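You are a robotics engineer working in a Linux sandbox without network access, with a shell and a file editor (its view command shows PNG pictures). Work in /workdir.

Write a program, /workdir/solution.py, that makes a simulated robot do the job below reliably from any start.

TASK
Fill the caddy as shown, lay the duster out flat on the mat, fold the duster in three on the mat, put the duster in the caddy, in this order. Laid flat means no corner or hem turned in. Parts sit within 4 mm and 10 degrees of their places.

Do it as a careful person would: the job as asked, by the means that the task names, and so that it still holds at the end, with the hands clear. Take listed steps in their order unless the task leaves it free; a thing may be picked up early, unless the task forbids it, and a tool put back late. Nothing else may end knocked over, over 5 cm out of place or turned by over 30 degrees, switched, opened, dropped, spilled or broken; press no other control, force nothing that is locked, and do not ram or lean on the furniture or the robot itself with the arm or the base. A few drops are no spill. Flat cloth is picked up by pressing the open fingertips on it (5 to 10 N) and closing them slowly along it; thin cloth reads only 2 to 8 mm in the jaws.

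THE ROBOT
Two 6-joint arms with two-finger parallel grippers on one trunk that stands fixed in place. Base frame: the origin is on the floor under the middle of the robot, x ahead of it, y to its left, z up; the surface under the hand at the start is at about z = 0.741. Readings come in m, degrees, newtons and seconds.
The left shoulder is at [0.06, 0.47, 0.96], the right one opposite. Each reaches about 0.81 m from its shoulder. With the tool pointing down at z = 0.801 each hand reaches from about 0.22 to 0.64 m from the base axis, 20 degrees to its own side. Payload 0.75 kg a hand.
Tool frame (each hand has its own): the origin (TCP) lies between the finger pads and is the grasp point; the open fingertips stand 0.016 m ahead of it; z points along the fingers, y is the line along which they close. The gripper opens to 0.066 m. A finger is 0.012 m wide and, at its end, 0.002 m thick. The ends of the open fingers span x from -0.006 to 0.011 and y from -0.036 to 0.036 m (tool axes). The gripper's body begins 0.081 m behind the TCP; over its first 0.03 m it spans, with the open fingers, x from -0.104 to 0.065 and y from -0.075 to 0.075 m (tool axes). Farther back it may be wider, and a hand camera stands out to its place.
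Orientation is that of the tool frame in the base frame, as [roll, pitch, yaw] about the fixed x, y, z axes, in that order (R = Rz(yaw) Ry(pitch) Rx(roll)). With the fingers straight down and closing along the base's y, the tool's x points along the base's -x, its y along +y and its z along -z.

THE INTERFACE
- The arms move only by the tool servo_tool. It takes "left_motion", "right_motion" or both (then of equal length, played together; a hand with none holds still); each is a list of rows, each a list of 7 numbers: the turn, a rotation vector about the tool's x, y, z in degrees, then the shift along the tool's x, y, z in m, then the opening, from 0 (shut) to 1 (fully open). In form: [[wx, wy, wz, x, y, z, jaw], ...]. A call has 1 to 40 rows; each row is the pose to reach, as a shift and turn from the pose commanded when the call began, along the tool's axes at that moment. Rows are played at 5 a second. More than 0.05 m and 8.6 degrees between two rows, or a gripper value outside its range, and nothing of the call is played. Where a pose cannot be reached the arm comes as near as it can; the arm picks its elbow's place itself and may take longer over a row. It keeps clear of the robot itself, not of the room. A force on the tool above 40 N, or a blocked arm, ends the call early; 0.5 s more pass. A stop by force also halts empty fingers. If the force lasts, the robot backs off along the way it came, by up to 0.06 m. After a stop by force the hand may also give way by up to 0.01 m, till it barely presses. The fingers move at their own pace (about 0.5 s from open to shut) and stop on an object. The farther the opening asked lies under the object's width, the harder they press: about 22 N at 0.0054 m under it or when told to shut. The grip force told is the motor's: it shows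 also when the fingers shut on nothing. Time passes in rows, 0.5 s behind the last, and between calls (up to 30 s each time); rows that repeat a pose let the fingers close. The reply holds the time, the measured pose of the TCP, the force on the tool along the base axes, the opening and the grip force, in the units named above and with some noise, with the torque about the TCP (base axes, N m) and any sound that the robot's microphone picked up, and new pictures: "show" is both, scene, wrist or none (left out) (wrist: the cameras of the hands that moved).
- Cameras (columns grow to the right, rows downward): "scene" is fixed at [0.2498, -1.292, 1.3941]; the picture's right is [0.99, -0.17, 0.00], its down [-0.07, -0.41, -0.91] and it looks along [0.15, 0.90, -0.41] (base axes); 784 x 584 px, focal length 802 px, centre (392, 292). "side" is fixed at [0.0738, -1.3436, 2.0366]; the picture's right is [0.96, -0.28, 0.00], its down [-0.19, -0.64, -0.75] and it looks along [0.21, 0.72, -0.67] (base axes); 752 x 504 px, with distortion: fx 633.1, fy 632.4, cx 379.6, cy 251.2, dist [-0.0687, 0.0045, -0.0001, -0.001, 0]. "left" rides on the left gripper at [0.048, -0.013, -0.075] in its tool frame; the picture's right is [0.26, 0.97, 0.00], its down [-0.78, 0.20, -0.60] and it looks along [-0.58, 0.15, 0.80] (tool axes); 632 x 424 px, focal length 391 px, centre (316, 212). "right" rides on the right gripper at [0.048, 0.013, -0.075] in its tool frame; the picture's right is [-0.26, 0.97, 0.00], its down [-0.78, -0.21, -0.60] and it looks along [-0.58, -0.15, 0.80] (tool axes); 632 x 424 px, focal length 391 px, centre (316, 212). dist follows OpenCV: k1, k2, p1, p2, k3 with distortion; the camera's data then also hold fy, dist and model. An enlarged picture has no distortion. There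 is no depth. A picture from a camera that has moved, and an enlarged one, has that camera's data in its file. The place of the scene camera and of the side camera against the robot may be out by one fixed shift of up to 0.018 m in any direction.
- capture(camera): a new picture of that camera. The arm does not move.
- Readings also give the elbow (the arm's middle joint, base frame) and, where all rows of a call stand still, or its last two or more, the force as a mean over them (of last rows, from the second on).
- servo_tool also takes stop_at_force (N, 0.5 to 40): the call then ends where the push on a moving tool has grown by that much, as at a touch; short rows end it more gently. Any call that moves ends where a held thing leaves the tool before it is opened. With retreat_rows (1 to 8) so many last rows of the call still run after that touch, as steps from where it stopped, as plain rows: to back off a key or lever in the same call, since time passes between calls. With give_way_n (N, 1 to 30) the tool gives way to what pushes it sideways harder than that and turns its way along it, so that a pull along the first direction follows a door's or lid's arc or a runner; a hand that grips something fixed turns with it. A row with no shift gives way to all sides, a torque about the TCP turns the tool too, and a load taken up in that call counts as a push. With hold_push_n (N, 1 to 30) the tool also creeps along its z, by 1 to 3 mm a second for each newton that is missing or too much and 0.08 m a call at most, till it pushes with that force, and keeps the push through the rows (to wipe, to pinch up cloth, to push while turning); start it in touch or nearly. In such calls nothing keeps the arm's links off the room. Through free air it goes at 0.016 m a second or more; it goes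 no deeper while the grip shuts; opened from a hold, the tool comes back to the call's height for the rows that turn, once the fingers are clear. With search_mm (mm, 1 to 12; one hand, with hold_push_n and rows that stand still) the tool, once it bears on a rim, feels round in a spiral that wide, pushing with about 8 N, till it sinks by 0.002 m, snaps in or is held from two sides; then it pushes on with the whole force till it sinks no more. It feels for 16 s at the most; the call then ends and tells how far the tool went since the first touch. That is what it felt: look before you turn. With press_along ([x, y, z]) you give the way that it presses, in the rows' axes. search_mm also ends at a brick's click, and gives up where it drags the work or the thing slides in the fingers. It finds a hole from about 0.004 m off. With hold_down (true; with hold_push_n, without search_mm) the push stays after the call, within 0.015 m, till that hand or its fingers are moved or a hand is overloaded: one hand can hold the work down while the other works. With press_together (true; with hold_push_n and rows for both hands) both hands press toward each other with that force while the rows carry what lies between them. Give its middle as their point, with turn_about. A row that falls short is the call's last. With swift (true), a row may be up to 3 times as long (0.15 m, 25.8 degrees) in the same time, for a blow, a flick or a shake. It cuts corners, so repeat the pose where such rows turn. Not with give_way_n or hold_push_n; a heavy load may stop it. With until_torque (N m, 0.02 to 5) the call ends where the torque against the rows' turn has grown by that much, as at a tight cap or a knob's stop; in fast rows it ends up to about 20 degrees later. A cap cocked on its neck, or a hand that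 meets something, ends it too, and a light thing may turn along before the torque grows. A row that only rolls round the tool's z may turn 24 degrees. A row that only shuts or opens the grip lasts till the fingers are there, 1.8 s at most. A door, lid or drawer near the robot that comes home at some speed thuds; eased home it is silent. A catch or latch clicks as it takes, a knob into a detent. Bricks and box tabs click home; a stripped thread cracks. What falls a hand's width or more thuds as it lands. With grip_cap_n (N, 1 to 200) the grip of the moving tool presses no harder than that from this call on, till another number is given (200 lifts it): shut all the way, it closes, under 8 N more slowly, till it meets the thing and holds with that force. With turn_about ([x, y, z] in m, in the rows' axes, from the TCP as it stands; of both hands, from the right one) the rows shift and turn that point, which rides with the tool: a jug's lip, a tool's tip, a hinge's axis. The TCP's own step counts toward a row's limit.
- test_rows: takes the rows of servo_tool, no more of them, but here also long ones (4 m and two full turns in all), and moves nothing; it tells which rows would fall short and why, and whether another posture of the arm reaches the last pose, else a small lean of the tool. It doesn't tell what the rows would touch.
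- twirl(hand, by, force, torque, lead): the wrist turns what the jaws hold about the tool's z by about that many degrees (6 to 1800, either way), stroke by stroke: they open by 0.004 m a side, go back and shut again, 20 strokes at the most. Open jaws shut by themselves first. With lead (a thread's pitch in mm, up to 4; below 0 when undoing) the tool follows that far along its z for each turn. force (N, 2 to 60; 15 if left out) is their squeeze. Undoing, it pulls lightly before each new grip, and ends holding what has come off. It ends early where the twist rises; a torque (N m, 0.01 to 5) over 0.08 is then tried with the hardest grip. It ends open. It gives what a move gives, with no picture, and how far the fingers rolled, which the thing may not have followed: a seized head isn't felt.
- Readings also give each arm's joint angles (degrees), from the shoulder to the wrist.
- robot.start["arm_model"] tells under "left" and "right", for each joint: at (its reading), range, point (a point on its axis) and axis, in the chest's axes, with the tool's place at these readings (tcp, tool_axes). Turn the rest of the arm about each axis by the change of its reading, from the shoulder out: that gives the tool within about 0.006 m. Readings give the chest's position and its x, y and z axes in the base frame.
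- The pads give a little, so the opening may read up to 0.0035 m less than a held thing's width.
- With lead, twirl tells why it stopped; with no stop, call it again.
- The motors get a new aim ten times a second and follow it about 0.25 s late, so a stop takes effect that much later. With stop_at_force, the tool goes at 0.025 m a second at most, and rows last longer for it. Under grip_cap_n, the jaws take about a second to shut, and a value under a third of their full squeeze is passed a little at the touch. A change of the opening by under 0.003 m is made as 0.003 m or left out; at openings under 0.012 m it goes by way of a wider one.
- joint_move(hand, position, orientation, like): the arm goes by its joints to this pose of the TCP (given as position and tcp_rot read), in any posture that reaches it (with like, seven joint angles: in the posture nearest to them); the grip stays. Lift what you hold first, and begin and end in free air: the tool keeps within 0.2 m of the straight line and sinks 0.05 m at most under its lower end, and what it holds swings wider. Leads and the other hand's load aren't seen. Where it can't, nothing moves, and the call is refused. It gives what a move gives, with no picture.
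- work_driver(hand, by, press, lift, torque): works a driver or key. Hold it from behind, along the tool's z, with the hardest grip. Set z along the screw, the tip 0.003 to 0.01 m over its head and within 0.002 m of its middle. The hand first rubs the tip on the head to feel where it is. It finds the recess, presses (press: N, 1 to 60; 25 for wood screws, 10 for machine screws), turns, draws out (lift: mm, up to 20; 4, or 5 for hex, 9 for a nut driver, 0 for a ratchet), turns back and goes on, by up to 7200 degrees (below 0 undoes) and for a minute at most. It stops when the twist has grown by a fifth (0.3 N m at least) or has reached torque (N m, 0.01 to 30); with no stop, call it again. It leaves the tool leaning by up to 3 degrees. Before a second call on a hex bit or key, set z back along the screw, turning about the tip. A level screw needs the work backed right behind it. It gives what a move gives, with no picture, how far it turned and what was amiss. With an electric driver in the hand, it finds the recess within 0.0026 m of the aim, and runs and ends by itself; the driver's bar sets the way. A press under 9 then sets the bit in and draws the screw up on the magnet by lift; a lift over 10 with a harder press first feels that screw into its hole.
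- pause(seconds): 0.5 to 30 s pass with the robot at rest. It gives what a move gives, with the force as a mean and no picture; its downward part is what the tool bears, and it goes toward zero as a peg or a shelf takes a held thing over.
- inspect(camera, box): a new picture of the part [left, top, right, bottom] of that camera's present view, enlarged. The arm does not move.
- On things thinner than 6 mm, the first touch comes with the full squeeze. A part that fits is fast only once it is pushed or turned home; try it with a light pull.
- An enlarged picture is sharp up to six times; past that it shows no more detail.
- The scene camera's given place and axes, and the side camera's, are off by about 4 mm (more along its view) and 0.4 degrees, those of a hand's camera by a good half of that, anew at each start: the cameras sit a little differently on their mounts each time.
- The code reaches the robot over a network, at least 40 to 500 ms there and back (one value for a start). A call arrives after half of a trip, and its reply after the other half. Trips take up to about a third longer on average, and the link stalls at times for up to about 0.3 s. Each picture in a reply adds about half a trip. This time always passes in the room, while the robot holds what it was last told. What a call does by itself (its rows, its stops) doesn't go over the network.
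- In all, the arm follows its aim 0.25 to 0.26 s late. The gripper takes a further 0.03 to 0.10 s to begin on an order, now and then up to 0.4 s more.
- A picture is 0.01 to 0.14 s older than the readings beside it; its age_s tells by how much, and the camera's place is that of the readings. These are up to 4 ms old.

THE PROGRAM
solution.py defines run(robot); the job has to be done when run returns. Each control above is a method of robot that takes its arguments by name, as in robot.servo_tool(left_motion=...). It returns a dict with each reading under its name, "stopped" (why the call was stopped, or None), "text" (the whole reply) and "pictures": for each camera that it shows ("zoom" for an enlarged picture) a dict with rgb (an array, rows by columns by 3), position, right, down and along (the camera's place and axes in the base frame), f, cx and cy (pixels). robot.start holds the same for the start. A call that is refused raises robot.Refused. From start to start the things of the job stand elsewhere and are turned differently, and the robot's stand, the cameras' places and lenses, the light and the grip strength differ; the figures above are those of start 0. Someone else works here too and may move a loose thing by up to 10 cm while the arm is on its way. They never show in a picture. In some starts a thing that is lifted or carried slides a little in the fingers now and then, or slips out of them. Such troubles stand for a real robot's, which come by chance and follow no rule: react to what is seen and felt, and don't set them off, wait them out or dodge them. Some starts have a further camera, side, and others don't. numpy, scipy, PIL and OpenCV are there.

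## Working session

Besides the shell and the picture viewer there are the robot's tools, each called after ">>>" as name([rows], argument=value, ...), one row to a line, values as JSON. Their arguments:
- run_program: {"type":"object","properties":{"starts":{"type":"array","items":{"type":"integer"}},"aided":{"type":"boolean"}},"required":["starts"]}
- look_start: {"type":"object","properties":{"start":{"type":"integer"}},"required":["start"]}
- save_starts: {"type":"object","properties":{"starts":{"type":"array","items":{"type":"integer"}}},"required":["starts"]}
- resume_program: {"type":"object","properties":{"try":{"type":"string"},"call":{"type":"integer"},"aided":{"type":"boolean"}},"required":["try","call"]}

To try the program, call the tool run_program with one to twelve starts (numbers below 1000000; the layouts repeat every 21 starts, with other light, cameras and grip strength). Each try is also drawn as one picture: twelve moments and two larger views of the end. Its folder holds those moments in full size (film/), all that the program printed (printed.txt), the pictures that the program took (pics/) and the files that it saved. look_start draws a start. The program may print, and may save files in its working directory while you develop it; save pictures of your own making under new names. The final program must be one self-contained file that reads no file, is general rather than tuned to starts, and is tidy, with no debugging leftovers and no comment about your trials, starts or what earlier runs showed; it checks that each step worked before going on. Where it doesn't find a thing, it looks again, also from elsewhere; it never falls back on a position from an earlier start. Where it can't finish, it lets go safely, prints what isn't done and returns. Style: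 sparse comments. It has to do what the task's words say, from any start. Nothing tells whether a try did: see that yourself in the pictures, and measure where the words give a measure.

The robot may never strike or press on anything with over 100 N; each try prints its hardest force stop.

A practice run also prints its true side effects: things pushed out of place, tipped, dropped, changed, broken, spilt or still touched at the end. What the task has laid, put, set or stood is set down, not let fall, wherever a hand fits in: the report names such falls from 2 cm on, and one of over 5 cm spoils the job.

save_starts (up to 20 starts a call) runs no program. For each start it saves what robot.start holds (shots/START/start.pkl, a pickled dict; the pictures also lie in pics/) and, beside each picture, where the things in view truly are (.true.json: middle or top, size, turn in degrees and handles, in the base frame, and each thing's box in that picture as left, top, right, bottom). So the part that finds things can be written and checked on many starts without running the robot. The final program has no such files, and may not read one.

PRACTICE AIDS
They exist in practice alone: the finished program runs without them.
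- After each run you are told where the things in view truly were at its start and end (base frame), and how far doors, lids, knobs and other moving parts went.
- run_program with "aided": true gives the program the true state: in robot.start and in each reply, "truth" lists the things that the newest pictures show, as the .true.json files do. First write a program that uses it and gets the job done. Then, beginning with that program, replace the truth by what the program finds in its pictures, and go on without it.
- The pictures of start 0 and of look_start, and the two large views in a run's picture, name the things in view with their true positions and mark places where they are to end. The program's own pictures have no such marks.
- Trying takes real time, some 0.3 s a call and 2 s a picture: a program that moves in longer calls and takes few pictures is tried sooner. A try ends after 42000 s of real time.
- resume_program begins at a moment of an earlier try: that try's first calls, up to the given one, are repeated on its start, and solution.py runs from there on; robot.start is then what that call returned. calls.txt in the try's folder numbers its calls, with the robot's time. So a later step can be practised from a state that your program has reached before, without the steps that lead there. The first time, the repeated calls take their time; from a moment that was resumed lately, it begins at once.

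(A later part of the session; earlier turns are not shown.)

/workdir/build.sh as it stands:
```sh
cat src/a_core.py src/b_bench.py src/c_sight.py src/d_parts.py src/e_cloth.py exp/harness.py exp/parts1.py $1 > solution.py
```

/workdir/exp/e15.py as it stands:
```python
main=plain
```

```bash
cd /workdir && cat src/d_parts.py
```

```text
PAD = np.array([0.0035, 0.0, 0.006])
SOCKET_DEPTH = 0.016
ENTRY = 0.0065
LIKELY, SURE = 0.30, 0.45


def park(arm):
    return at([0.27, 0.36 * arm.side], 0.96), tool(0), 1.0


def go(rig, arm, *stops, **options):
    """Move one hand, and the other out of its way."""
    other = rig.arms[arm is rig.left]
    path = arm.path(*stops, **options)
    if min(room(row, other.aim) for row in path) < 0.05:
        rig.move(other, park(other))
    rig.play({arm: path})


def viewpoint(arm, centre, half, z, beside):
    """The pose from which a hand sees a whole patch past its fingers, as near and as steeply as can be."""
    centre = np.asarray(centre, float)[:2]
    points = grid((0, 0), (1, 1), 0.5, 0).reshape(-1, 3) * at(half, 0) + at(centre, z)
    lens, margins = arm.lens
    home = bearing(arm.shoulder[:2] - centre)
    options = []
    for way, back, height in product((home, 180 + wrap(home - 180) / 2, 180), np.arange(0.05, 0.4, 0.05), np.arange(0.26, 0.5, 0.05)):
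        eye = at(centre + back * heading(way), z + height)
        tilt = np.degrees(np.arctan2(back, height))
        for facing, lean in product(way + 180 - arm.side * np.arange(-10, 31, 10), tilt - np.arange(15, 46, 6)):
            p, R = eye_pose(arm, eye, facing, lean)
            if 0.25 < arm.stretch(p, R) < 0.555 and p[0] > 0.2 and beside(p):
                local = (points - eye) @ R @ arm.eye[1] @ turn(arm.mount[:3])
                pixels = local[:, :2] / local[:, 2:] * lens.f + lens.centre
                margin = (values(margins, pixels) - np.abs(pixels - pixels.clip(0, margins.shape[::-1])).sum(1)).min()
                options.append((min(margin, 10) - 0.15 * tilt - 10 * height, (p, R, 1.0)))
    for _, pose in sorted(options, key=lambda option: -option[0]):
        if arm.within_limits(*pose[:2]):
            say('view', arm.name, round(_, 1))  #D
            return pose
    raise Mishap(f"the {arm.name} hand cannot look there")


def gaze(rig, patches, z=MAT_TOP):
    """Look at {arm: (centre, half)}; two hands keep to their sides, and one with nothing to see stands back."""
    middle = np.mean([centre[1] for centre, _ in patches.values()])
    poses = {arm: park(arm) for arm in rig.arms}
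    for arm, patch in patches.items():
        poses[arm] = viewpoint(arm, *patch, z, lambda p: len(patches) == 1 or (p[1] - middle) * arm.side > 0.14)
    paths = {arm: arm.path(pose, speed=0.22, rest=1) for arm, pose in poses.items()}
    for arm, other in (rig.arms, rig.arms[::-1]):
        if len(paths) == 2 and min(room(row, other.aim) for row in paths[arm]) < 0.02:
            rig.play({other: paths.pop(other)})
    rig.play(paths)
    return [Sight(rig.look(arm.name)) for arm in patches]


class Hold:
    """How a hand holds a part: the lean of the tool, and the part's foot and yaw from it."""

    def __init__(self, arm, part, lean, twist):
        self.arm, self.part, self.lean, self.twist = arm, part, lean, twist
        self.width = 2 * part.half[0 if twist % 180 else 1]
        self.offset = tool(0, lean) @ PAD - part.grip * UP
        self.drop, self.looks = 0.0, None

    def pose(self, foot, facing, tilt=(0, 0)):
        """The tool's pose; the part's top may lean by `tilt` degrees along and across the facing."""
        axes = turn(np.radians(facing) * UP) @ turn(np.radians([-tilt[1], tilt[0], 0]))
        return np.asarray(foot)[:3] - axes @ self.offset, axes @ tool(0, self.lean)

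    def frame(self):
        p, R = self.arm.pose
        return p, R @ tool(0, self.lean).T

    def place(self):
        p, axes = self.frame()
        return np.r_[p + axes @ self.offset, bearing(axes[:, 0]) + self.twist]

    def measure(self, place):
        origin, axes = self.frame()
        self.offset[[0, 2]] = (axes.T @ (place[:3] - origin))[[0, 2]]

    def remember(self, sight):
        """Keep the looks of the part's top, which stays put in the hand's picture as long as the grip holds."""
        top = np.maximum(self.part.pieces[-1][0] * [0.85, 0.85, 1], [-9, -9, self.part.height - 0.008])
        shown = sight.free > 0
        sight.hide(placed(top, self.place()))
        mask = shown & (sight.free == 0)
        self.looks = (mask, tint(blurred(sight.view.rgb, 2)[mask])) if mask.sum() > 300 else None

    def has_slid(self, sight):
        """Whether the part hangs much lower in the fingers than when it was gripped; the hold is put right if so."""
        drops = np.arange(-0.004, self.part.height - self.part.grip + 0.012, 0.002)
        shifts = np.array([[x, 0, self.drop - drop] for drop in drops for x in np.arange(-0.004, 0.005, 0.002)])
        fits = self.part.scorer([sight])(self.place(), shifts @ self.frame()[1].T, 0.002)
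        slight = self.drop - shifts[:, 2] < 0.009
        say('slide', self.arm.name, shifts[fits.argmax()] * 1e3, round(fits.max(), 2), round(fits[slight].max(), 2), self.looks and np.median(np.linalg.norm(tint(blurred(sight.view.rgb, 2)[self.looks[0]]) - self.looks[1], axis=1)).round(2), true_error(self.part, self.place(), np.zeros(3))[2:])  #D
        if self.looks and np.median(np.linalg.norm(tint(blurred(sight.view.rgb, 2)[self.looks[0]]) - self.looks[1], axis=1)) > 0.33:
            fits[slight] = -1
        if self.drop or fits.max() > fits[slight].max() + 0.05:
            self.offset += shifts[fits.argmax()]
            self.drop -= shifts[fits.argmax(), 2]
        return self.drop > 0.009

    def jaw(self, spare):
        return min(1.0, (self.width + 2 * spare) / OPENING)

    @property
    def firm(self):
        return abs(self.arm.gap - self.width) < 0.005

    def check(self):
        if not self.firm:
            raise Mishap(f"the {self.part.name} is not in the hand")


class Probe:
    """Feels a held part into its socket: the elbow rests, the shoulder only sinks, and the light joints steer."""

    def __init__(self, rig, hold, socket, facing):
        self.rig, self.hold, self.arm, self.socket, self.facing = rig, hold, hold.arm, socket, facing
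        self.axes = turn(np.radians(facing) * UP)
        self.bank = -np.degrees(np.arcsin(0.055 + 0.0018 / hold.part.half[0]))
        rig.move(self.arm, *(hold.pose(socket + self.axes @ [0, ENTRY + y, z], facing, (0, self.bank))
                             for y, z in ((0.009, 0.032), (0.004, 0.015))), speed=0.05, spin=25)
        hold.check()
        self.told = self.arm.inverse(*self.arm.told, self.arm.q)
        sag, friction = self.arm.drag(self.arm.q)
        self.friction = friction * self.arm.play[:, 1]
        self.bias = sag + self.arm.play[:, 0]
        self.usual = self.lag = self.bias[1] + self.friction[1]
        self.log = []  #D

    @property
    def foot(self):
        return self.axes.T @ (self.hold.place()[:3] - self.socket)

    def joints(self, foot, bank):
        """The joints that put the foot there with the elbow as it is; the part may pitch a little."""
        arm, foot = self.arm, self.socket + self.axes @ foot
        p, R = self.hold.pose(foot, self.facing, (0, bank))
        q, free, weight = arm.q.copy(), [0, 1, 3, 4, 5], np.repeat([1.0, 0.02], 3)
        for _ in range(4):
            p1, R1, axes, points = arm.chain(q + arm.offset)
            tip = p1 + R1 @ R.T @ (foot - p)
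            J = np.vstack([np.cross(axes, tip - points).T, axes.T])[:, free]
            q[free] += np.linalg.lstsq(weight[:, None] * J, weight * np.r_[foot - tip, turn_of(R @ R1.T)], rcond=None)[0]
        return q

    def step(self, spots, lead, share=0.5, bank=None):
        """Steer the foot through the spots with the shoulder `lead` degrees ahead; returns the share of that by which it sank."""
        arm, bank = self.arm, self.bank if bank is None else bank
        height, drop = self.foot[2], np.radians(lead) * norm((self.socket - arm.shoulder)[:2])
        aim, slip, rows = arm.aim_q, arm.slip, []
        for t, spot in zip(np.arange(1, len(spots) + 1) / len(spots), spots):
            q = self.joints(at(spot, height - t * share * drop), self.bank + t * (bank - self.bank))
            slip = np.clip(slip + 3.0 * (q - aim) / self.friction, -1, 1)
            slip[1:3] = 1, arm.slip[2]
            aim, told = q, q + self.bias + slip * self.friction
            told[1:3] = max(self.told[1], q[1] + self.lag + np.radians(lead) * (1 - share)), self.told[2]
            self.told = told
            rows.append((arm.forward(told), arm.jaw, q, slip))
        if not self.rig.send(self.rig.subdivide({arm: rows})):
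            raise Mishap(f"the {self.hold.part.name} was stopped on its way in")
        self.hold.check()
        self.bank = bank
        arm.aim_q = np.r_[aim[0], arm.q[1:3], aim[3:]]
        self.log.append('%s%.0f(%.1f,%.1f,%.1f|%.0f)' % ('dsf'[(len(spots) > 3) + 2 * (share == 1)], -bank, *self.foot * 1e3, arm.force[2]))  #D
        return (height - self.foot[2]) / drop

    def touch(self):
        """Lower the part till its low edge is in the socket or on the rim; returns the height of the rim."""
        blocked = 0
        for _ in range(14):
            high = self.foot[2] > 0.007
            sank = self.step([(0, ENTRY)], *((0.5, 1.0) if high else (0.35,)))
            if high:
                self.lag = np.clip(self.told[1] - self.arm.q[1], self.usual - 0.009, self.usual + 0.009)
                self.bias += (self.arm.aim_q - self.arm.q) * (self.foot[2] > 0.004)
            blocked = blocked + 1 if sank < 0.4 else 0
            if blocked > 2 * high or self.foot[2] < -0.0025:
                break
        return max(self.foot[2], -0.002)

    def engage(self, rim):
        """Slide the low edge against the socket's far wall, which centres the part; returns whether it then sank."""
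        spot = np.array([0, ENTRY])
        for end in np.array([[0, -3.5], [1.5, -5], [-1.5, -5], [3, -6.5], [-3, -6.5]]) / 1000:
            back = np.array([end[0], ENTRY])
            self.step(np.vstack([np.linspace(spot, back, 5)[1:] if end[0] else [back], np.linspace(back, end, 6)[1:]]), 0.35)
            spot = end
            for _ in range(3):
                sank = self.step([end], 0.4)
                if rim - self.foot[2] > (0.002 if sank < 0.3 else 0.003):
                    return True
                if sank < 0.3:
                    break
        return False

    def sink(self, rim):
        """Stand the part upright and press it down, wiggling where it sticks; returns how deep it got."""
        spot, wiggles = self.foot[:2] - [0, 0.0005], [0.0015, 0.0025]
        for _ in range(12):
            upright = self.bank == 0
            if self.step([spot] * (2 - upright), 0.6, bank=min(self.bank + 5.5, 0)) < 0.3 and upright:
                if rim - self.foot[2] > 0.0125 or not wiggles:
                    break
                radius = wiggles.pop(0)
                self.step([spot + radius * heading(a) for a in range(90, 451, 45)] + [spot], 0.5, 0.0)
            if rim - self.foot[2] > SOCKET_DEPTH + 0.001:
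                break
        return rim - self.foot[2]

    def seat(self):
        rim = self.touch()
        depth = self.sink(rim) if self.engage(rim) else 0.0
        say('TRY', self.hold.part.name[:6], self.hold.lean, 'IN' if depth > 0.010 else 'OUT', round(depth * 1e3, 1), ' '.join(self.log), true_error(self.hold.part, self.hold.place(), np.zeros(3))[4:])  #D
        return depth > 0.010


def within(xy, place, half):
    return (np.abs((xy[:2] - place[:2]) @ planar(place[-1])) < half).all()


class Kit:
    """Brings the parts to their sockets: the left hand stands each on the mat, the right takes it from there."""

    def __init__(self, rig, mat, seen):
        self.rig, self.mat = rig, mat
        self.relay = at([max(mat[0] - MAT_HALF[0] + 0.04, 0.33), 0.0], MAT_TOP)
        self.places, self.seated, self.upset, self.caddy, self.hold = {}, [], set(), None, None
        for arm in rig.arms:
            clear = np.uint8(Sight(seen[arm][0]).free)
            arm.lens = seen[arm][0], cv2.distanceTransform(clear, cv2.DIST_L2, 3) - cv2.distanceTransform(1 - clear, cv2.DIST_L2, 3)
        sights = [Sight(view) for view in seen[rig.left]]
        for part in PARTS:
            self.note(part, sights, mat[:2] + [-0.04, 0.25], (0.22, 0.36))
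        if not self.note_caddy([Sight(view) for view in seen[rig.right]], mat[:2] + [0, -0.37]):
            self.find_caddy()

    @property
    def tray(self):
        return np.r_[placed(at(TRAY, 0), self.caddy), self.caddy[3]]

    def socket(self, part):
        return placed(at(part.socket, 0), self.caddy)

    def seat_of(self, part):
        return np.r_[self.socket(part) - SOCKET_DEPTH * UP, self.caddy[3] + 90]

    def floor(self, xy):
        if self.caddy is not None and within(xy, self.caddy, CADDY_HALF):
            return TRAY_FLOOR if within(xy, self.tray, TRAY_HALF) else CADDY_TOP
        return MAT_TOP if within(xy, self.mat, MAT_HALF) else BENCH

    def shape_of(self, part):
        return next((shape for shape in self.places if shape.upright is part), None)

    def note(self, part, sights, centre, half):
        """Note where in a patch the part is, and whether it has fallen over; returns how well it shows, or 0."""
        floors = [self.floor(point) for point in grid(centre, half, 0.02, 0).reshape(-1, 3)]
        levels = [self.floor(centre)] if np.ptp(floors) < 0.01 else [min(floors), CADDY_TOP]
        self.places.pop(self.shape_of(part), None)
        fits = []
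        for shape, z in product([part] + part.fallen * (part in self.upset), levels):
            fit, place = shape.find(sights, centre, half, z)
            if fit > LIKELY and abs(self.floor(place) - z) < 0.01:
                place[2] = self.floor(place)
                fits.append((*refine(shape.scorer(sights), place, [(0.002, 0.0003, 0 if shape.round else 1.5, 0.5), JUDGE]), shape))
        say('note', part.name, [(round(f, 2), p.round(3), ([part] + part.fallen).index(s)) for f, p, s in fits], true_error(part, fits[0][1] if fits else None, self.mat))  #D
        if not fits:
            return 0.0
        fit, place, shape = max(fits, key=lambda fit: fit[0] + 0.04 * (fit[2] is part))
        self.places[shape] = place
        return fit

    def hide_seated(self, sights):
        for sight, part in product(sights, self.seated):
            sight.hide(np.maximum(placed(part.solid, self.seat_of(part)), [-9, -9, CADDY_TOP]))
        return sights

    def seek(self, part):
        """Look over the bench, patch by patch, till the part shows clearly; else take the best sign of it."""
        left, right = self.rig.arms
        patches = [(left, self.mat[:2] + [-0.10, 0.38]), (left, self.mat[:2] + [-0.08, 0.15]), (right, self.mat[:2] + [-0.08, -0.08]),
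                   (right, self.caddy[:2] + [-0.07, 0.03]), (right, self.caddy[:2] + [0.1, 0.03]), (left, self.mat[:2] + [0.1, 0.3]),
                   (right, self.mat[:2] + [0.1, -0.08]), (left, self.mat[:2] + [-0.05, 0.58])]
        signs = []
        for arm, centre in patches:
            sights = self.hide_seated(gaze(self.rig, {arm: (centre, (0.12, 0.14))}))
            for sight, (other, place) in product(sights, self.places.items()):
                sight.hide(placed(other.solid, place))
            if fit := self.note(part, sights, centre, (0.17, 0.2)):
                shape = self.shape_of(part)
                signs.append((fit, shape, self.places.pop(shape)))
                if fit > SURE:
                    break
        if not signs:
            raise Mishap(f"the {part.name} was not found")
        _, shape, self.places[shape] = max(signs, key=lambda sign: sign[0])

    def note_caddy(self, sights, centre):
        fit, place = fit_caddy(sights, centre, self.caddy)
        say('caddy', round(fit, 2), place, self.caddy)  #D
        if fit > 0.48:
            self.caddy = place
        return fit > 0.48

    def caddy_views(self):
        """Views in which the caddy was found, one after the other and each from another place."""
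        usual = self.mat[:2] + [0, -0.37]
        last = usual if self.caddy is None else self.caddy[:2]
        for centre, half in ((last + [0, 0.03], (0.16, 0.08)), (last, (0.2, 0.14)), (usual + [0, 0.1], (0.2, 0.2)), (usual - [0, 0.1], (0.2, 0.2))):
            sights = gaze(self.rig, {self.rig.right: (centre, half)}, CADDY_TOP + 0.01)
            if self.note_caddy(sights, centre):
                yield sights

    def find_caddy(self):
        if not next(self.caddy_views(), None):
            raise Failed("the caddy was not found")

    def is_seated(self, part):
        # Dark wax stands out least against the caddy's shadows.
        least = 0.145 if "dark" in part.pieces[-1][1] else 0.21
        for sights in islice(self.caddy_views(), 2):
            home, proud = (refine(part.scorer(sights, CADDY_TOP), self.seat_of(part) + [0, 0, rise, 0], [(0.0025, 0.0005, 0, 1), (0, 0.0015, 0, 1)])[0]
                           for rise in (0, SOCKET_DEPTH))
            say('seated', part.name, round(home, 2), round(proud, 2), true_error(part, self.seat_of(part), self.mat))  #D
            if home > max(least, proud - 0.03):
                return True
        return False

    def clearance(self, hold, place, facing):
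        """The space between the opened fingers and the other parts."""
        spaces = [0.02]
        for other, spot in self.places.items():
            if other is not hold.part:
                along, across = np.abs((spot - place)[:2] @ planar(facing))
                rise = max(other.height - hold.part.grip + 0.011, 0)
                span = hold.jaw(0.007) * OPENING / 2 + 0.003 + 0.42 * rise
                spaces.append(np.hypot(max(along - 0.008 - 0.22 * rise, 0), max(across - span, 0)) - other.half.max())
        return min(spaces)

    def plan(self, arm, part, goal, ends):
        """The best hold and facing with which to take the part to the goal; `ends` gives the facing there for each twist."""
        place, options = self.places[part], []
        radial = arm.facing(place)
        ways = [(radial + swing, 0) for swing in range(-90, 91, 15)] if part.round else [(place[3] - twist, twist) for twist in ends]
        for facing, twist in ways:
            reach = lambda foot: [foot[:3] + (part.grip + rise) * UP for rise in (-0.03, 0.07)]
            leans = [arm.lean_for(reach(place), facing), arm.lean_for(reach(goal), ends[twist])]
            if None not in leans:
                hold = Hold(arm, part, max(leans), twist)
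                if arm.within_limits(*hold.pose(place, facing)):
                    cost = abs(wrap(facing - radial)) / 90 + hold.lean / 20 - 150 * min(self.clearance(hold, place, facing), 0.012)
                    options.append((cost, hold, facing))
        if not options:
            del self.places[part]
            raise Mishap(f"the {part.name} is out of reach")
        return min(options, key=lambda option: option[0])[1:]

    def take(self, hold, facing):
        """Home in on the part by sight and grip it; returns the facing."""
        rig, arm, part = self.rig, hold.arm, hold.part
        place, above = self.places[part], part.height - part.grip + 0.022
        back = 0.025 + 0.0018 * hold.lean
        go(rig, arm, hold.pose(at(place[:2] - back * heading(facing), place[2] + 0.115 - part.grip), facing) + (1.0,), rest=1)
        for close in (False, True, True, True):
            self.note(part.upright, [Sight(rig.look(arm.name))], place[:2], (0.03, 0.03))
            if part not in self.places:
                raise Mishap(f"the {part.name} is not where it was")
            # From close by, only one end of a lying part may show.
            if part.swing == 180 and abs(wrap(self.places[part][3] - place[3])) > 90:
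                if not close:
                    raise Mishap(f"the {part.name} lies the other way round")
                self.places[part] = part.reversed(self.places[part])
            moved, place = norm((self.places[part] - place)[:2]), self.places[part]
            if not part.round:
                facing += wrap(place[3] - hold.twist - facing, 180)
            if close and moved < 0.004:
                break
            rig.move(arm, hold.pose(place[:3] + above * UP, facing) + (1.0,), speed=0.1)
            rig.settle(arm, within=0.002, tries=1)
        del self.places[part]
        p, R = hold.pose(place, facing)
        rig.move(arm, (p + above * UP, R, hold.jaw(0.007)), (p, R), speed=0.07)
        rig.settle(arm, within=0.0012)
        show(arm, 'grasp')  #D
        rig.play({arm: arm.path((None, None, hold.jaw(0.001)), (None, None, 0.0), rows=2)}, touch=True)
        show(arm, 'shut')  #D
        hold.check()
        self.hold = hold
        hold.measure(place)
        if arm is rig.right and part is part.upright:
            sight = Sight(rig.look(arm.name))
            fit, place = refine(part.scorer([sight]), hold.place(), [(0.004, 0.0004, 0, 1), JUDGE])
            say('offset', hold.lean, round(facing), hold.offset * 1e3, 'fit', round(fit, 2), ((place - hold.place())[:2] @ planar(facing) * 1e3).round(1), true_error(part, place, self.mat))  #D
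            if fit > LIKELY:
                hold.measure(place)
            hold.remember(sight)
        return facing

    def carry(self, hold, *stops, speed=0.15):
        go(self.rig, hold.arm, *(hold.pose(foot, facing) for foot, facing in stops), speed=speed)
        show(hold.arm, 'carried'); fault(self.rig, hold.arm, hold.part.name)  #D
        hold.check()

    def let_go(self, hold, rise=0.075):
        arm, self.hold = hold.arm, None
        self.rig.play({arm: arm.path((None, None, hold.jaw(0.006)), rows=1, rest=2)}, touch=True)
        self.rig.move(arm, (arm.aim[0] + 0.02 * UP,), speed=0.05)
        self.rig.move(arm, (arm.aim[0] + (rise - 0.02) * UP,))

    def set_down(self, hold, facing, goal, end, height):
        """Carry the part at this height, and set it down on the mat."""
        arm = hold.arm
        self.carry(hold, (at(hold.place(), height), facing), speed=0.1)
        self.carry(hold, (at(goal, height), end), (goal + 0.025 * UP, end))
        hold.has_slid(Sight(self.rig.look(arm.name)))
        self.carry(hold, (goal + 0.008 * UP, end), speed=0.08)
        self.rig.play({arm: arm.path(hold.pose(goal, end), speed=0.03)}, push={arm: 4})
        show(arm, 'down')  #D
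        hold.check()
        self.places[hold.part] = np.r_[hold.place()[:2], MAT_TOP, end + hold.twist]
        self.let_go(hold)

    def shift(self, arm, part, goal, ends):
        """Take the part and set it down at the goal, passing over what stands in the way."""
        hold, facing = self.plan(arm, part, goal, ends)
        facing = self.take(hold, facing)
        way = np.linspace(hold.place()[:2], goal[:2], 30)
        things = list(self.places.items()) + [(other, self.seat_of(other)) for other in self.seated]
        tops = [spot[2] + other.height for other, spot in things if np.linalg.norm(way - spot[:2], axis=1).min() < 0.075]
        self.set_down(hold, facing, goal, ends[hold.twist], 0.013 + max(tops + [self.floor(spot) + 0.012 for spot in way]))

    def hand_over(self, part):
        radial, across = self.rig.left.facing(self.relay), self.rig.right.facing(self.relay) + 90
        # The block is left with its length across the right hand's way.
        ends = {0: radial} if part.round else {twist: radial + wrap(across - twist - radial, 180) for twist in (0, 90, 180, 270)}
        self.shift(self.rig.left, part, self.relay, ends)

    def stand_up(self, fallen):
        """Lay a fallen part with its top toward the robot, grip it with the tool leaning back, and pitch it upright."""
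        arm = self.rig.arms[int(self.places[fallen][1] < 0)]
        goal = at([self.relay[0] + 0.02, 0.06 * arm.side], MAT_TOP)
        if norm(self.places[fallen][:3] - goal) > 0.03 or abs(wrap(self.places[fallen][3] - 180)) > 20:
            self.shift(arm, fallen, goal, {0: 180, 180: 0})
        hold = Hold(arm, fallen, -35, 0)
        facing = self.take(hold, self.places[fallen][3])
        self.carry(hold, (at(hold.place(), MAT_TOP + 0.08), facing), speed=0.08)
        standing = Hold(arm, fallen.upright, 55, 0 if abs(hold.width - 2 * fallen.upright.half[1]) < 0.001 else 90)
        standing.offset = turn([0, -np.pi / 2, 0]) @ (hold.offset + [-fallen.upright.waist, 0, fallen.height / 2])
        self.hold = standing
        self.rig.move(arm, standing.pose(goal + 0.07 * UP, 0), spin=25)
        self.set_down(standing, 0, goal, 0, MAT_TOP + 0.03)

    def caddy_sight(self, hold):
        sight = Sight(self.rig.look("right"))
        if hold.has_slid(sight):
            raise Mishap(f"the {hold.part.name} has slid in the fingers")
        sight.hide(placed(hold.part.solid, hold.place()))
        return sight

    def beside(self, hold, rise=0.022):
        """The place next to the socket from which the held part does not hide it."""
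        return placed(at(hold.part.socket + [-0.008 - 0.0007 * hold.lean, 0.022 + hold.part.half[0]], rise), self.caddy), self.caddy[3]

    def aim_at_socket(self, hold):
        """Fit the caddy anew from close by; if it seems to have moved, look for it from higher up first."""
        for least in (0.45, 0.25):
            score = caddy_scorer(self.hide_seated([self.caddy_sight(hold)]))
            fit, place = refine(score, self.caddy, [(0.008, 0.001, 1.5, 0.5), (0.001, 0.0002, 0.4, 0.1)])
            say('local caddy', round(fit, 2), ((place - self.caddy) * [1e3, 1e3, 1e3, 1]).round(1), true_error(hold.part, hold.place(), self.mat))  #D
            if fit > least:
                self.caddy = place
                return
            self.carry(hold, self.beside(hold, 0.13))
            self.note_caddy([self.caddy_sight(hold)], self.caddy[:2])
            self.carry(hold, self.beside(hold, 0.13), self.beside(hold))
        raise Mishap("the caddy is not where it was")

    def insert(self, part):
        rig, arm = self.rig, self.rig.right
        hold, facing = self.plan(arm, part, self.socket(part), dict.fromkeys([0] if part.round else [90, 270], self.caddy[3]))
        facing = self.take(hold, facing)
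        self.carry(hold, (at(hold.place(), self.beside(hold)[0][2]), facing), speed=0.1)
        for attempt in range(3):
            (beside, end), socket = self.beside(hold), self.socket(part)
            self.carry(hold, (beside + 0.02 * at(heading(end + 90), 0), end), (beside, end))
            self.aim_at_socket(hold)
            if attempt and norm(self.socket(part) - socket) > 0.012:
                break
            if Probe(rig, hold, self.socket(part), self.caddy[3]).seat():
                return self.let_go(hold)
            self.carry(hold, (at(hold.place(), CADDY_TOP + 0.028), end), speed=0.06)
        raise Mishap(f"the {part.name} did not go in")

    def release(self):
        """Set down what is still held, and raise the open hands."""
        hold = self.hold
        if hold and hold.firm:
            facing = hold.place()[3] - hold.twist
            self.set_down(hold, facing, self.relay, hold.arm.facing(self.relay), max(CADDY_TOP + 0.028, hold.place()[2]))
        self.hold = None
        for arm in self.rig.arms:
            self.rig.move(arm, (None, None, max(arm.jaw, min(1.0, (arm.gap + 0.012) / OPENING))), rest=2)
            self.rig.move(arm, (at(arm.aim[0], max(arm.aim[0][2], 0.88)),))

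    def bring(self, part):
        if not self.shape_of(part):
            if self.is_seated(part):
                return
            self.seek(part)
        if part not in self.places:
            self.stand_up(self.shape_of(part))
        if norm(self.places[part][:2] - self.rig.right.shoulder[:2]) > 0.62:
            self.hand_over(part)
        self.insert(part)
        if not self.is_seated(part):
            raise Mishap(f"the {part.name} does not show in its socket")

    def fit_in(self, part):
        for attempt in range(8):
            try:
                if attempt:
                    self.upset.add(part)
                    self.release()
                self.bring(part)
                return self.seated.append(part)
            except Mishap as mishap:
                print(mishap)
                say('MISHAP', mishap)  #D
        raise Failed(f"the {part.name} is not in the caddy")
```

```bash
cd /workdir && sh build.sh exp/e15.py && (timeout 560 python exp/mock.py runs/017_start46 2>&1 | tail -30)
```

```text
done
[318 t=439]  duster [[0.43, 0.59, 0.741], [0.438, 0.312, 0.744], [0.721, 0.32, 0.741], [0.71, 0.599, 0.741]] 1.0 0.744
[319 t=441] end
 calls 301 shots 56 sim 441 cpu 17
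```

```bash
cd /workdir && (timeout 560 python exp/mock.py runs/014_start19 64 2>&1 | tail -5); cat src/e_cloth.py src/f_run.py
```

```text
done
[309 t=425]  duster [[0.44, 0.455, 0.74], [0.43, 0.176, 0.744], [0.714, 0.167, 0.741], [0.718, 0.447, 0.741]] 1.0 0.746
[310 t=427] end
 calls 292 shots 52 sim 427 cpu 18
SIDE = 0.28
CLOTH = MAT_TOP + 0.002
SCOOP, BITE = 0.036, 0.027
INSET = BITE / np.sqrt(2)
TWIST = 0.004
WIDE = np.array([0.18, 0.18])
Corner = namedtuple("Corner", "tip inward blunt")


class Outline:
    """The duster as it shows from above."""

    def __init__(self, sights, centre, half, z=CLOTH + 0.002, materials=("duster", "tan")):
        step = 0.001
        points = grid(centre, half, step, z)
        share = sum(sight.view.sample(sight.share(*materials) * sight.free, points) for sight in sights)
        free = sum(sight.view.sample(sight.free, points) for sight in sights)
        mask = ndimage.binary_fill_holes(largest(tidy(share > 0.4 * np.maximum(free, 1), 5, 3)))
        self.area = mask.sum() * step ** 2
        if self.area < 0.001:
            raise Mishap("the duster is not where it was")
        contour = max(cv2.findContours(np.uint8(mask), cv2.RETR_EXTERNAL, cv2.CHAIN_APPROX_NONE)[0], key=len)[:, 0]
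        rim = ndimage.gaussian_filter1d(points[contour[:, 1], contour[:, 0], :2], 1.0, axis=0, mode="wrap")
        way = np.r_[0, np.cumsum(np.linalg.norm(np.diff(rim, axis=0), axis=1))]
        self.rim = np.stack([np.interp(np.arange(0, way[-1], step), way, rim[:, k]) for k in (0, 1)], 1)
        free[[0, -1]] = free[:, [0, -1]] = 0
        self.true = values(ndimage.minimum_filter(free, 7), (self.rim - points[0, 0, :2])[:, ::-1] / step) > 0.5
        self.centre = points[mask][:, :2].mean(0)

    def corners(self, size=30):
        """The tips of the outline, each with the way in along its middle; one that curls up shows only on a larger scale."""
        sense, corners = np.sign(cv2.contourArea(np.float32(self.rim), True)), []
        for leg, widest in ((size, 112), (size + 28, 128), (size, 128)):
            before, after = (unit(np.roll(self.rim, k, 0) - self.rim) for k in (leg, -leg))
            convex = sense * (after[:, 0] * before[:, 1] - after[:, 1] * before[:, 0]) > 0
            angle = np.where(convex, np.degrees(np.arccos(np.clip((before * after).sum(1), -1, 1))), 180)
            tips = (angle == ndimage.minimum_filter1d(angle, 41, mode="wrap")) & (angle < widest)
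            for i in np.flatnonzero(tips & ndimage.minimum_filter1d(self.true, 21, mode="wrap")):
                if all(norm(self.rim[i] - corner.tip) > 0.035 for corner in corners):
                    corners.append(Corner(self.rim[i], unit(before[i] + after[i]), widest > 112))
        return corners

    def corners_toward(self, way):
        """The corners that point that way, the farthest and sharpest first."""
        corners = [corner for corner in self.corners() if corner.inward @ unit(way) < -0.3]
        return sorted(corners, key=lambda corner: 0.03 * corner.blunt - corner.tip @ unit(way))

    def corner_like(self, corner):
        """The corner that was seen from afar, or the outline's end there."""
        found = [other for other in self.corners(20) if norm(other.tip - corner.tip) < 0.03 and other.inward @ corner.inward > 0.6]
        if not found and corner.blunt:
            found = [corner._replace(tip=tip) for tip in self.rim[self.true & (np.linalg.norm(self.rim - corner.tip, axis=1) < 0.015)]]
        if not found:
            raise Mishap("the duster's corner is not where it was")
        other = min(found, key=lambda other: other.tip @ corner.inward)
        return other._replace(inward=unit(corner.inward + other.inward))

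    def near_corners(self):
        """The near tips on the left and on the right, if they can be the ends of one hem."""
        pairs = product(self.corners_toward([-1, 1])[:2], self.corners_toward([-1, -1])[:2])
        return next(((left, right) for left, right in pairs if left.tip[1] > right.tip[1] + 0.15 and norm(left.tip - right.tip) < SIDE + 0.03), None)

    def box(self):
        """Middle, length, width and the way along the smallest rectangle round it."""
        centre, size, angle = cv2.minAreaRect(np.float32(self.rim))
        return np.array(centre), max(size), min(size), heading(angle + 90 * (size[1] > size[0]))

    def end(self, middle, along):
        """Where the outline begins on this line."""
        ahead, aside = ((self.rim - middle) @ planar(bearing(along))).T
        return middle + along * ahead[np.abs(aside) < 0.012].min(initial=0)

    def fills_box(self, slack):
        middle, length, width, along = self.box()
        corners = slab((length / 2, width / 2), 0)[:, :2] @ planar(bearing(along)).T + middle
        return all(np.linalg.norm(self.rim - corner, axis=1).min() < slack for corner in corners)

    def is_flat(self, share):
        return self.area > share * SIDE ** 2 and self.fills_box(0.026)

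    def is_strip(self):
        _, length, width, _ = self.box()
        return length > SIDE - 0.02 and 0.085 < width < 0.118 and self.area < 0.39 * SIDE ** 2 and self.fills_box(0.035)


def with_tips_at(tip, R, jaw=None):
    return tip + 0.0053 * abs(R[2, 0]) * UP - R @ TIP, R, jaw


def tips_of(arm):
    p, R = arm.aim
    return p + R @ TIP - 0.0053 * abs(R[2, 0]) * UP


def posture(R):
    """The tool's facing, and its lean as a vector."""
    tilt = np.cross(-UP, R[:, 2])
    lean = np.arcsin(min(1, norm(tilt)))
    return bearing(-(turn(-unit(tilt) * lean) @ R)[:2, 0]), np.degrees(lean) * unit(R[:2, 2])


def leaning(facing, lean):
    return tool(facing, norm(lean), bearing(lean))


def level_tool(arm, spots, facing):
    """The tool with both fingertips level, leaning no more than it must to reach the spots."""
    lean = arm.lean_for([at(spot, z) for spot in spots for z in (CLOTH, CLOTH + 0.04)], facing)
    if lean is None:
        raise Mishap(f"the duster is out of the {arm.name} hand's reach")
    return tool(facing, lean)


def best_facing(arm, spot, wanted):
    """The facing next to the wanted one, either way round, with which the hand gets at the spot."""
    radial = arm.facing(spot)
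    wanted = radial + wrap(wanted - radial, 180)
    options = []
    for facing in np.linspace(wanted, radial, 7):
        lean = arm.lean_for([at(spot, CLOTH), at(spot, CLOTH + 0.04)], facing)
        if lean is not None:
            options.append((lean + 0.3 * abs(facing - wanted), facing))
    return min(options, default=(0, radial))[1]


class Duster:
    """Spreads the duster on the mat, folds it and lays it in the caddy."""

    def __init__(self, rig, kit):
        self.rig, self.kit, self.mat = rig, kit, kit.mat
        self.stage, self.insets = "loose", {}
        self.spreads = self.tucks = self.setbacks = 0
        self.near = self.mat[0] - MAT_HALF[0] + 0.02
        self.middle = np.array([self.near + SIDE / 2, max(0.0, self.mat[1] - 0.065)])
        self.patch = self.mat[:2] + [0.08, 0.3], np.array([0.16, 0.15])

    def see(self, centre, half):
        """The outline about this place, each hand within reach looking at its side of it."""
        arms = [arm for arm in self.rig.arms if centre[1] * arm.side > -0.18]
        shift = np.array([0, half[1] / 3 * (len(arms) - 1)])
        outline = Outline(gaze(self.rig, {arm: (centre + arm.side * shift, half - shift) for arm in arms}), centre, (0.32, 0.32))
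        say('see', round(outline.area / SIDE ** 2, 3), outline.true.mean().round(2), np.array(outline.box()[1:3]), [c[0].round(3) for c in outline.corners()]); duster()  #D
        return outline

    def find(self):
        """The outline, looked for where it is expected, then all over the bench, and again if it runs out of view."""
        for centre, half in [self.patch] + [(self.mat[:2] + [0, y], WIDE) for y in (0, 0.35, -0.33)]:
            with suppress(Mishap):
                outline = self.see(centre, half)
                for _ in range(2):
                    if outline.true.mean() < 0.8 or (outline.true.mean() < 0.97 and outline.centre[1] < self.middle[1] + 0.17):
                        outline = self.see(outline.centre, WIDE)
                return outline
        raise Failed("the duster was not found")

    def press(self, poses, force):
        """Bring the fingertips down on the cloth; returns the pushes that give this force."""
        rig = self.rig
        rig.play({arm: arm.path((p + 0.035 * UP, R, jaw), (p + 0.015 * UP,), speed=0.1) for arm, (p, R, jaw) in poses.items()})
        rig.settle(*poses, within=0.002, tries=2)
        push = dict.fromkeys(poses, force)
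        for _ in range(3):
            rig.play({arm: arm.path((pose[0],), speed=0.05) for arm, pose in poses.items()}, push=push)
            lack = {arm: force + 4 - arm.force[2] for arm in poses}
            if max(map(abs, lack.values())) < 3:
                break
            push = {arm: push[arm] + np.clip(lack[arm], -8, 8) for arm in poses}
        return push

    def pinch(self, poses, force=10, sweep=np.zeros(3)):
        """Press, shut and lift a little; returns the hands that came up empty."""
        rig, push = self.rig, self.press(poses, force)
        paths = {}
        for arm in poses:
            (p, R), jaws = arm.aim, np.linspace(arm.jaw, 0.24, int(arm.jaw / (0.08 if sweep.any() else 0.16)))[1:]
            drift = OPENING / 2 * (sweep - abs(R[2, 1]) * UP)
            paths[arm] = [(p + (arm.jaw - max(jaw, 0.1)) * drift, R, jaw) for jaw in np.r_[jaws, 0, 0]]
        rig.play(paths, push=push)
        for _ in range(2):
            if rig.stopped or not all(arm.squeeze > 2 and arm.gap < 0.014 for arm in poses):
                rig.play({arm: [arm.aim + (0.0,)] for arm in poses}, push=push)
        for _ in range(2):
            if rig.play({arm: arm.path((at(arm.aim[0], pose[0][2] + 0.012), None, 0.0), speed=0.03) for arm, pose in poses.items()}, touch=True):
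                break
        say('pinch', [(arm.gap, arm.squeeze) for arm in poses])  #D
        return [arm for arm in poses if arm.gap < 0.0006]

    def take_corners(self, corners):
        """Each hand looks at its corner from close by and scoops it up along the diagonal."""
        rig, corners = self.rig, dict(corners)

        def scoop(arm, bite, width):
            tip, inward, _ = corners[arm]
            spot = tip + (bite - width / 2) * inward
            R = level_tool(arm, [spot], best_facing(arm, spot, bearing(inward) + 90))
            return with_tips_at(at(spot, max(self.kit.floor(spot), MAT_TOP) + 0.001), R, width / OPENING)

        for bite, width in ((BITE, SCOOP), (BITE + 0.005, SCOOP), (BITE + 0.012, SCOOP)):
            poses = {arm: scoop(arm, bite, width) for arm in corners}
            rig.play({arm: arm.path((p + R @ [0.035, 0, -0.085] + 0.02 * norm(R[:2, 2]) * UP, R, 1.0), rest=1) for arm, (p, R, _) in poses.items()})
            for arm, corner in corners.items():
                corners[arm] = Outline([Sight(rig.look(arm.name))], corner.tip, (0.09, 0.09)).corner_like(corner)
                say('corner', corner.tip, round(bearing(corner.inward)), corner.blunt, ((corners[arm].tip - corner.tip) * 1e3).round(), round(bearing(corners[arm].inward)), corners[arm].blunt)  #D
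            empty = self.pinch({arm: scoop(arm, bite, width) for arm in corners})
            self.insets.update(dict.fromkeys(corners, bite / np.sqrt(2)))
            corners = {arm: corners[arm] for arm in empty}
            if not corners:
                return
            self.lift(empty, 0.02)
        raise Mishap("the duster's corner could not be picked up")

    def carry(self, ways, facings=None, step=0.022):
        """Lead the fingertips through these points, leaning outward where the reach calls for it."""
        ways = {arm: np.array([tips_of(arm)] + list(way)) for arm, way in ways.items()}
        legs = np.max([np.linalg.norm(np.diff(way, axis=0), axis=1) for way in ways.values()], 0)
        marks = np.r_[0, np.cumsum(np.maximum(np.ceil(legs / step), 1))]
        rows = np.arange(1, marks[-1] + 1)
        paths = {}
        for arm, way in ways.items():
            tips = np.stack([np.interp(rows, marks, way[:, k]) for k in range(3)], 1)
            facing, lean = posture(arm.aim[1])
            faces = facing + wrap((facings or {}).get(arm, facing) - facing) * rows / rows[-1]
            leans = np.outer(1 - rows / rows[-1], lean)
            outward = np.array([heading(arm.facing(tip)) for tip in tips])
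            extra = np.array([self.extra_lean(arm, *row) for row in zip(tips, faces, leans, outward)])
            extra = (extra - 4.0 * np.abs(rows[:, None] - rows)).max(1)
            paths[arm] = [with_tips_at(tip, leaning(*row), arm.jaw) for tip, *row in zip(tips, faces, leans + extra[:, None] * outward)]
        self.rig.play(paths)
        say('carried', [(arm.gap, arm.force.round(0)) for arm in ways])  #D
        if self.rig.stopped or min(arm.gap for arm in ways) < 0.0005:
            raise Mishap("the duster slipped")

    @staticmethod
    def extra_lean(arm, tip, facing, lean, outward):
        for extra in range(80):
            total = lean + extra * outward
            R = leaning(facing, total)
            if arm.stretch(tip - R @ TIP, R) <= EASY_REACH + (FULL_REACH - EASY_REACH) * min(norm(total) / 38, 1) ** 2:
                return extra
        raise Mishap(f"the {arm.name} hand cannot take the duster that far")

    def lift(self, arms, rise):
        self.rig.play({arm: arm.path((arm.aim[0] + rise * UP - 0.04 * at(arm.aim[1][:2, 2], 0),), speed=0.12) for arm in arms})

    def put(self, slides, z=CLOTH, width=0.025, force=5, skim=0.025):
        """Set the pinches down, wipe them out as the fingers open, and skim on to lay the tips flat."""
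        spots = {arm: with_tips_at(at(tips_of(arm), z), arm.aim[1])[0] for arm in slides}
        push = dict.fromkeys(slides, force)
        self.rig.play({arm: arm.path((spot,), speed=0.06) for arm, spot in spots.items()}, push=push)
        self.rig.play({arm: [(spots[arm] + k / 6 * at(slide, 0), arm.aim[1], min(k / 3, 1) * width / OPENING) for k in range(1, 7)]
                       for arm, slide in slides.items()}, push=push)
        if skim:
            self.rig.play({arm: arm.path((spots[arm] + at(slide + skim * unit(slide), 0),), speed=0.05) for arm, slide in slides.items()}, touch=True)
        self.lift(slides, 0.06)

    def fetch(self, corner):
        """Draw the duster over to where both hands reach its near corners."""
        arm = self.rig.left
        self.take_corners({arm: corner})
        start, goal = tips_of(arm), at([0.41, self.middle[1] - 0.08], CLOTH + 0.012)
        self.carry({arm: [at([start[0] + 0.015, start[1] + 0.35 * (goal[1] - start[1])], goal[2]), goal]}, {arm: -55}, step=0.03)
        self.put({arm: 0.025 * heading(-125)})

    def trail(self, arm):
        """Let the duster hang from one hand, and lay it out across the mat."""
        tail, end = at(self.middle + [0.09, -0.03 * arm.side], 1.1), at(self.middle + [-0.12, 0.13 * arm.side], CLOTH + 0.012)
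        self.carry({arm: [at(tips_of(arm), 1.0), tail, at(0.2 * tail + 0.8 * end, 0.82), end]}, {arm: 45 * arm.side}, step=0.025)
        self.put({arm: 0.025 * unit([-1, arm.side])})

    def shake_out(self, outline):
        """Take whichever corner is best in reach, and trail the duster by it."""
        ways = [(norm(corner.tip - arm.shoulder[:2]) + 0.1 * corner.blunt + (self.kit.floor(corner.tip) > MAT_TOP), arm, corner)
                for corner in outline.corners() for arm in self.rig.arms]
        if not ways:
            raise Mishap("no corner of the duster shows")
        _, arm, corner = sorted(ways, key=lambda way: way[0])[self.setbacks // 3 % min(len(ways), 3)]
        self.take_corners({arm: corner})
        self.trail(arm)

    def hands(self, x, z, shift=0.0):
        return {arm: at([x + inset - INSET + arm.side * TWIST, self.middle[1] + shift + arm.side * (SIDE / 2 - inset - 0.002)], z)
                for arm, inset in self.insets.items()}

    def lead(self, *stops, **options):
        """Both hands, a duster's width apart, go through these pairs of x and z."""
        stops = [self.hands(*stop) for stop in stops]
        self.carry({arm: [stop[arm] for stop in stops] for arm in self.rig.arms}, **options)

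    def square_on(self):
        return {arm: posture(arm.aim[1])[0] + wrap(45 * arm.side - posture(arm.aim[1])[0], 180) for arm in self.rig.arms}

    def spread(self, corners):
        """Let the duster hang from its near corners, then lay it down toward the robot."""
        self.take_corners(zip(self.rig.arms, corners))
        start, far, end = np.mean([tips_of(arm)[0] for arm in self.rig.arms]), min(self.near + 0.35, 0.69), self.near + INSET + 0.012
        self.lead((0.6 * start + 0.4 * far, 0.93), (far, CLOTH + 0.29), facings=self.square_on(), step=0.03)
        fault(self.rig, None, 'spread')  #D
        self.lead((far - 0.04, CLOTH + 0.245), (end + 0.08, CLOTH + 0.03), (end, CLOTH + 0.012), step=0.025)
        self.put({arm: 0.025 * unit([-1, arm.side]) for arm in self.rig.arms})

    def fold(self, corners):
        """Pleat the duster: the far third stays, the middle one is laid out over it, the near one back over that."""
        third, start, shift = SIDE / 3, 0.275, 0.010
        crease, top = start - INSET + 2 * third + 0.004, 2 * third - INSET
        self.take_corners(zip(self.rig.arms, corners))
        self.lead((start, CLOTH + 0.015), facings=self.square_on(), step=0.015)
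        self.lead((start + 0.35 * top, CLOTH + 0.5 * top), (crease - 0.01, CLOTH + top - 0.01, shift),
                  (crease + 0.03, CLOTH + top - 0.015, shift), step=0.02)
        self.lead((crease + third + 0.009, CLOTH + third - INSET + 0.008, shift), step=0.015)
        self.lead((crease + third - 0.03, CLOTH + third - INSET + 0.005, shift), (crease + INSET + 0.005, CLOTH + 0.02, shift), step=0.012)
        self.put({arm: 0.025 * unit([-1, arm.side]) for arm in self.rig.arms}, z=CLOTH + 0.002, force=3)

    def take_strip(self, outline):
        """Scoop up all three layers at the folded duster's end; returns the way along it."""
        rig, arm, width = self.rig, self.rig.right, 0.052
        middle, _, _, along = outline.box()
        along = along * np.sign(along @ (middle - arm.shoulder[:2]))
        facing = bearing(along) - 90

        def scoop(end):
            spot = end + (width / 2 - 0.005) * along
            R = turn(np.radians(5) * at(heading(facing), 0)) @ level_tool(arm, [spot], facing)
            return with_tips_at(at(spot, CLOTH - 0.001 + width / 2 * abs(R[2, 1])), R, width / OPENING)

        end = outline.end(middle, along)
        p, R, _ = scoop(end)
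        go(rig, arm, (p + R @ [0.035, 0, -0.085], R, 1.0), rest=1)
        close = Outline([Sight(rig.look(arm.name))], end + 0.02 * along, (0.09, 0.09))
        say('end', end, ((close.end(middle, along) - end) * 1e3).round(1), (close.centre - middle) @ planar(90) @ along)  #D
        if norm(close.end(middle, along) - end) > 0.015 or abs((close.centre - middle) @ planar(90) @ along) > 0.025:
            raise Mishap("the folded duster is not where it was")
        if self.pinch({arm: scoop(close.end(middle, along))}, 12, 0.7 * at(along, 0)):
            raise Mishap("the folded duster could not be picked up")
        return along

    def stow(self, outline):
        """Let the folded duster hang from one end, and lay it along the tray."""
        arm = self.rig.right
        self.kit.find_caddy()
        along = self.take_strip(outline)
        start, way = tips_of(arm)[:2], self.kit.caddy[3]
        over = lambda x, z: placed(np.array([x, -0.006, TRAY_FLOOR - CADDY_TOP + z]), self.kit.tray)
        self.carry({arm: [at(start + 0.015 * along, 0.80)]}, step=0.025)
        closeup(self.rig, at(start, 0.765), 'raised')  #D
        self.carry({arm: [at(start + 0.04 * along - [0.03, 0], 1.0), at(start - [0.06, 0], 1.11)]}, step=0.025)
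        fault(self.rig, arm, 'hung')  #D
        self.carry({arm: [over(-0.02, 0.365), over(0.16, 0.31)]}, {arm: way - 90}, step=0.015)
        closeup(self.rig, over(0.1, 0.15), 'above', 0.18)  #D
        self.carry({arm: [over(0.145, 0.265), over(-0.085, 0.04), over(-0.108, 0.02)]}, step=0.015)
        closeup(self.rig, over(0, 0.02), 'down', 0.18)  #D
        self.put({arm: -0.018 * heading(way)}, z=TRAY_FLOOR + 0.005, force=3, skim=0)

    def tuck(self, slack):
        """Look into the tray and draw in what hangs over its rim; returns the stage that the duster was found at."""
        rig, arm = self.rig, self.rig.right
        sights = next(self.kit.caddy_views(), None)
        if not sights:
            raise Mishap("the caddy does not show")
        tray, axes = self.kit.tray[:2], planar(self.kit.caddy[3])
        try:
            outline = Outline(self.kit.hide_seated(sights), tray, (0.3, 0.25), CADDY_TOP + 0.002, ("duster",))
        except Mishap:
            return "loose"
        local = (outline.rim - tray) @ axes
        beyond = np.abs(local) - TRAY_HALF
        i, axis = np.unravel_index(beyond.argmax(), beyond.shape)
        say('tray', round(outline.area / SIDE ** 2, 3), local.min(0), local.max(0), outline.true.mean().round(2)); duster()  #D
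        if not slack < beyond[i, axis] < 0.07:
            return "done" if beyond[i, axis] <= slack else "loose"
        spot = tray + axes @ np.clip(local[i], 0.025 - TRAY_HALF, TRAY_HALF - 0.025)
        p, R, _ = with_tips_at(at(spot, TRAY_FLOOR + 0.006), level_tool(arm, [spot], best_facing(arm, spot, self.kit.caddy[3])))
        go(rig, arm, (at(p, 0.88), R, 0.0))
        push = self.press({arm: (p, R, 0.0)}, 3)
        stroke = min(beyond[i, axis] + 0.008, 0.05) * np.sign(local[i, axis]) * at(axes[:, axis], 0)
        rig.play({arm: arm.path((p - stroke,), speed=0.04)}, push=push)
        self.lift([arm], 0.08)
        return "stowed"

    def release(self):
        """Lay down what the hands still hold, and raise them open."""
        holding = [arm for arm in self.rig.arms if arm.jaw == 0 and arm.gap > 0.0005]
        if len(holding) == 1 and tips_of(holding[0])[2] > 0.82:
            idle = self.rig.arms[holding[0] is self.rig.left]
            self.rig.move(idle, (at(idle.aim[0], max(idle.aim[0][2], 0.9)),), park(idle))
            self.trail(holding[0])
        elif holding:
            self.carry({arm: [at(tips_of(arm), self.kit.floor(tips_of(arm)) + 0.014)] for arm in holding})
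        self.rig.play({arm: arm.path((None, None, 1.0), (at(arm.aim[0], max(arm.aim[0][2], 0.86)),)) for arm in self.rig.arms})

    def step(self):
        """Do what the duster's looks call for, so that a spoilt step is done again."""
        if self.stage == "stowed":
            self.tucks += 1
            self.stage = self.tuck(0.003 + 0.002 * self.tucks)
            return
        outline = self.find()
        middle, _, _, along = outline.box()
        corners, leads = outline.near_corners(), outline.corners_toward([-0.7, -1])
        self.patch = outline.centre, WIDE
        if self.stage == "folded" and outline.is_strip():
            self.stow(outline)
            self.stage, self.tucks = "stowed", 0
            return
        self.stage, stuck = "loose", self.setbacks % 3 == 2
        if corners and outline.is_flat(0.955 - 0.007 * self.spreads) and norm(middle - self.middle) < 0.035 and abs(wrap(bearing(along), 90)) < 10:
            dump((self.rig, self.kit, self), 'flat')  #D
            self.stage = "flat"
            self.fold(corners)
            self.stage, self.patch = "folded", (np.array([0.49, self.middle[1]]), np.array([0.08, 0.165]))
            dump((self.rig, self.kit, self), 'folded')  #D
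        elif outline.centre[1] > self.middle[1] + 0.17 and leads and not stuck:
            self.fetch(leads[0])
            self.patch = self.middle + [0.01, 0.05], np.array([0.17, 0.19])
        elif corners and not stuck:
            self.spread(corners)
            self.patch, self.spreads = (self.middle, np.array([0.16, 0.165])), min(self.spreads + 1, 4)
            self.setbacks += outline.area < 0.6 * SIDE ** 2
        else:
            self.shake_out(outline)
            self.patch = self.middle, WIDE
            self.setbacks += 1

    def finish(self):
        upset = False
        for _ in range(24):
            try:
                if upset:
                    self.release()
                upset = False
                self.step()
            except Mishap as mishap:
                print(mishap)
                say('MISHAP', mishap)  #D
                upset, self.setbacks = True, self.setbacks + 1
            if self.stage == "done":
                return
        raise Failed("the duster could not be brought further")
def run(robot):
    rig, kit, duster = Rig(robot), None, None
    try:
        kit = Kit(rig, *survey_bench(rig))
        dump((rig, kit), 'survey')  #D
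        for part in PARTS:
            kit.fit_in(part)
        dump((rig, kit), 'filled')  #D
        duster = Duster(rig, kit)
        duster.finish()
        print("done")
    except Failed as failure:
        steps = ["fill the caddy", "lay the duster flat", "fold the duster", "put the duster in the caddy"]
        done = {"loose": 1, "flat": 2}.get(duster.stage, 3) if duster else 0
        print(f"{failure}; not done: {', '.join(steps[done:])}")
        say('FAILED', failure)  #D
        if kit:
            with suppress(Failed):
                (duster or kit).release()
    with suppress(Failed):
        rig.play({arm: arm.path(park(arm)[:2]) for arm in rig.arms})
```

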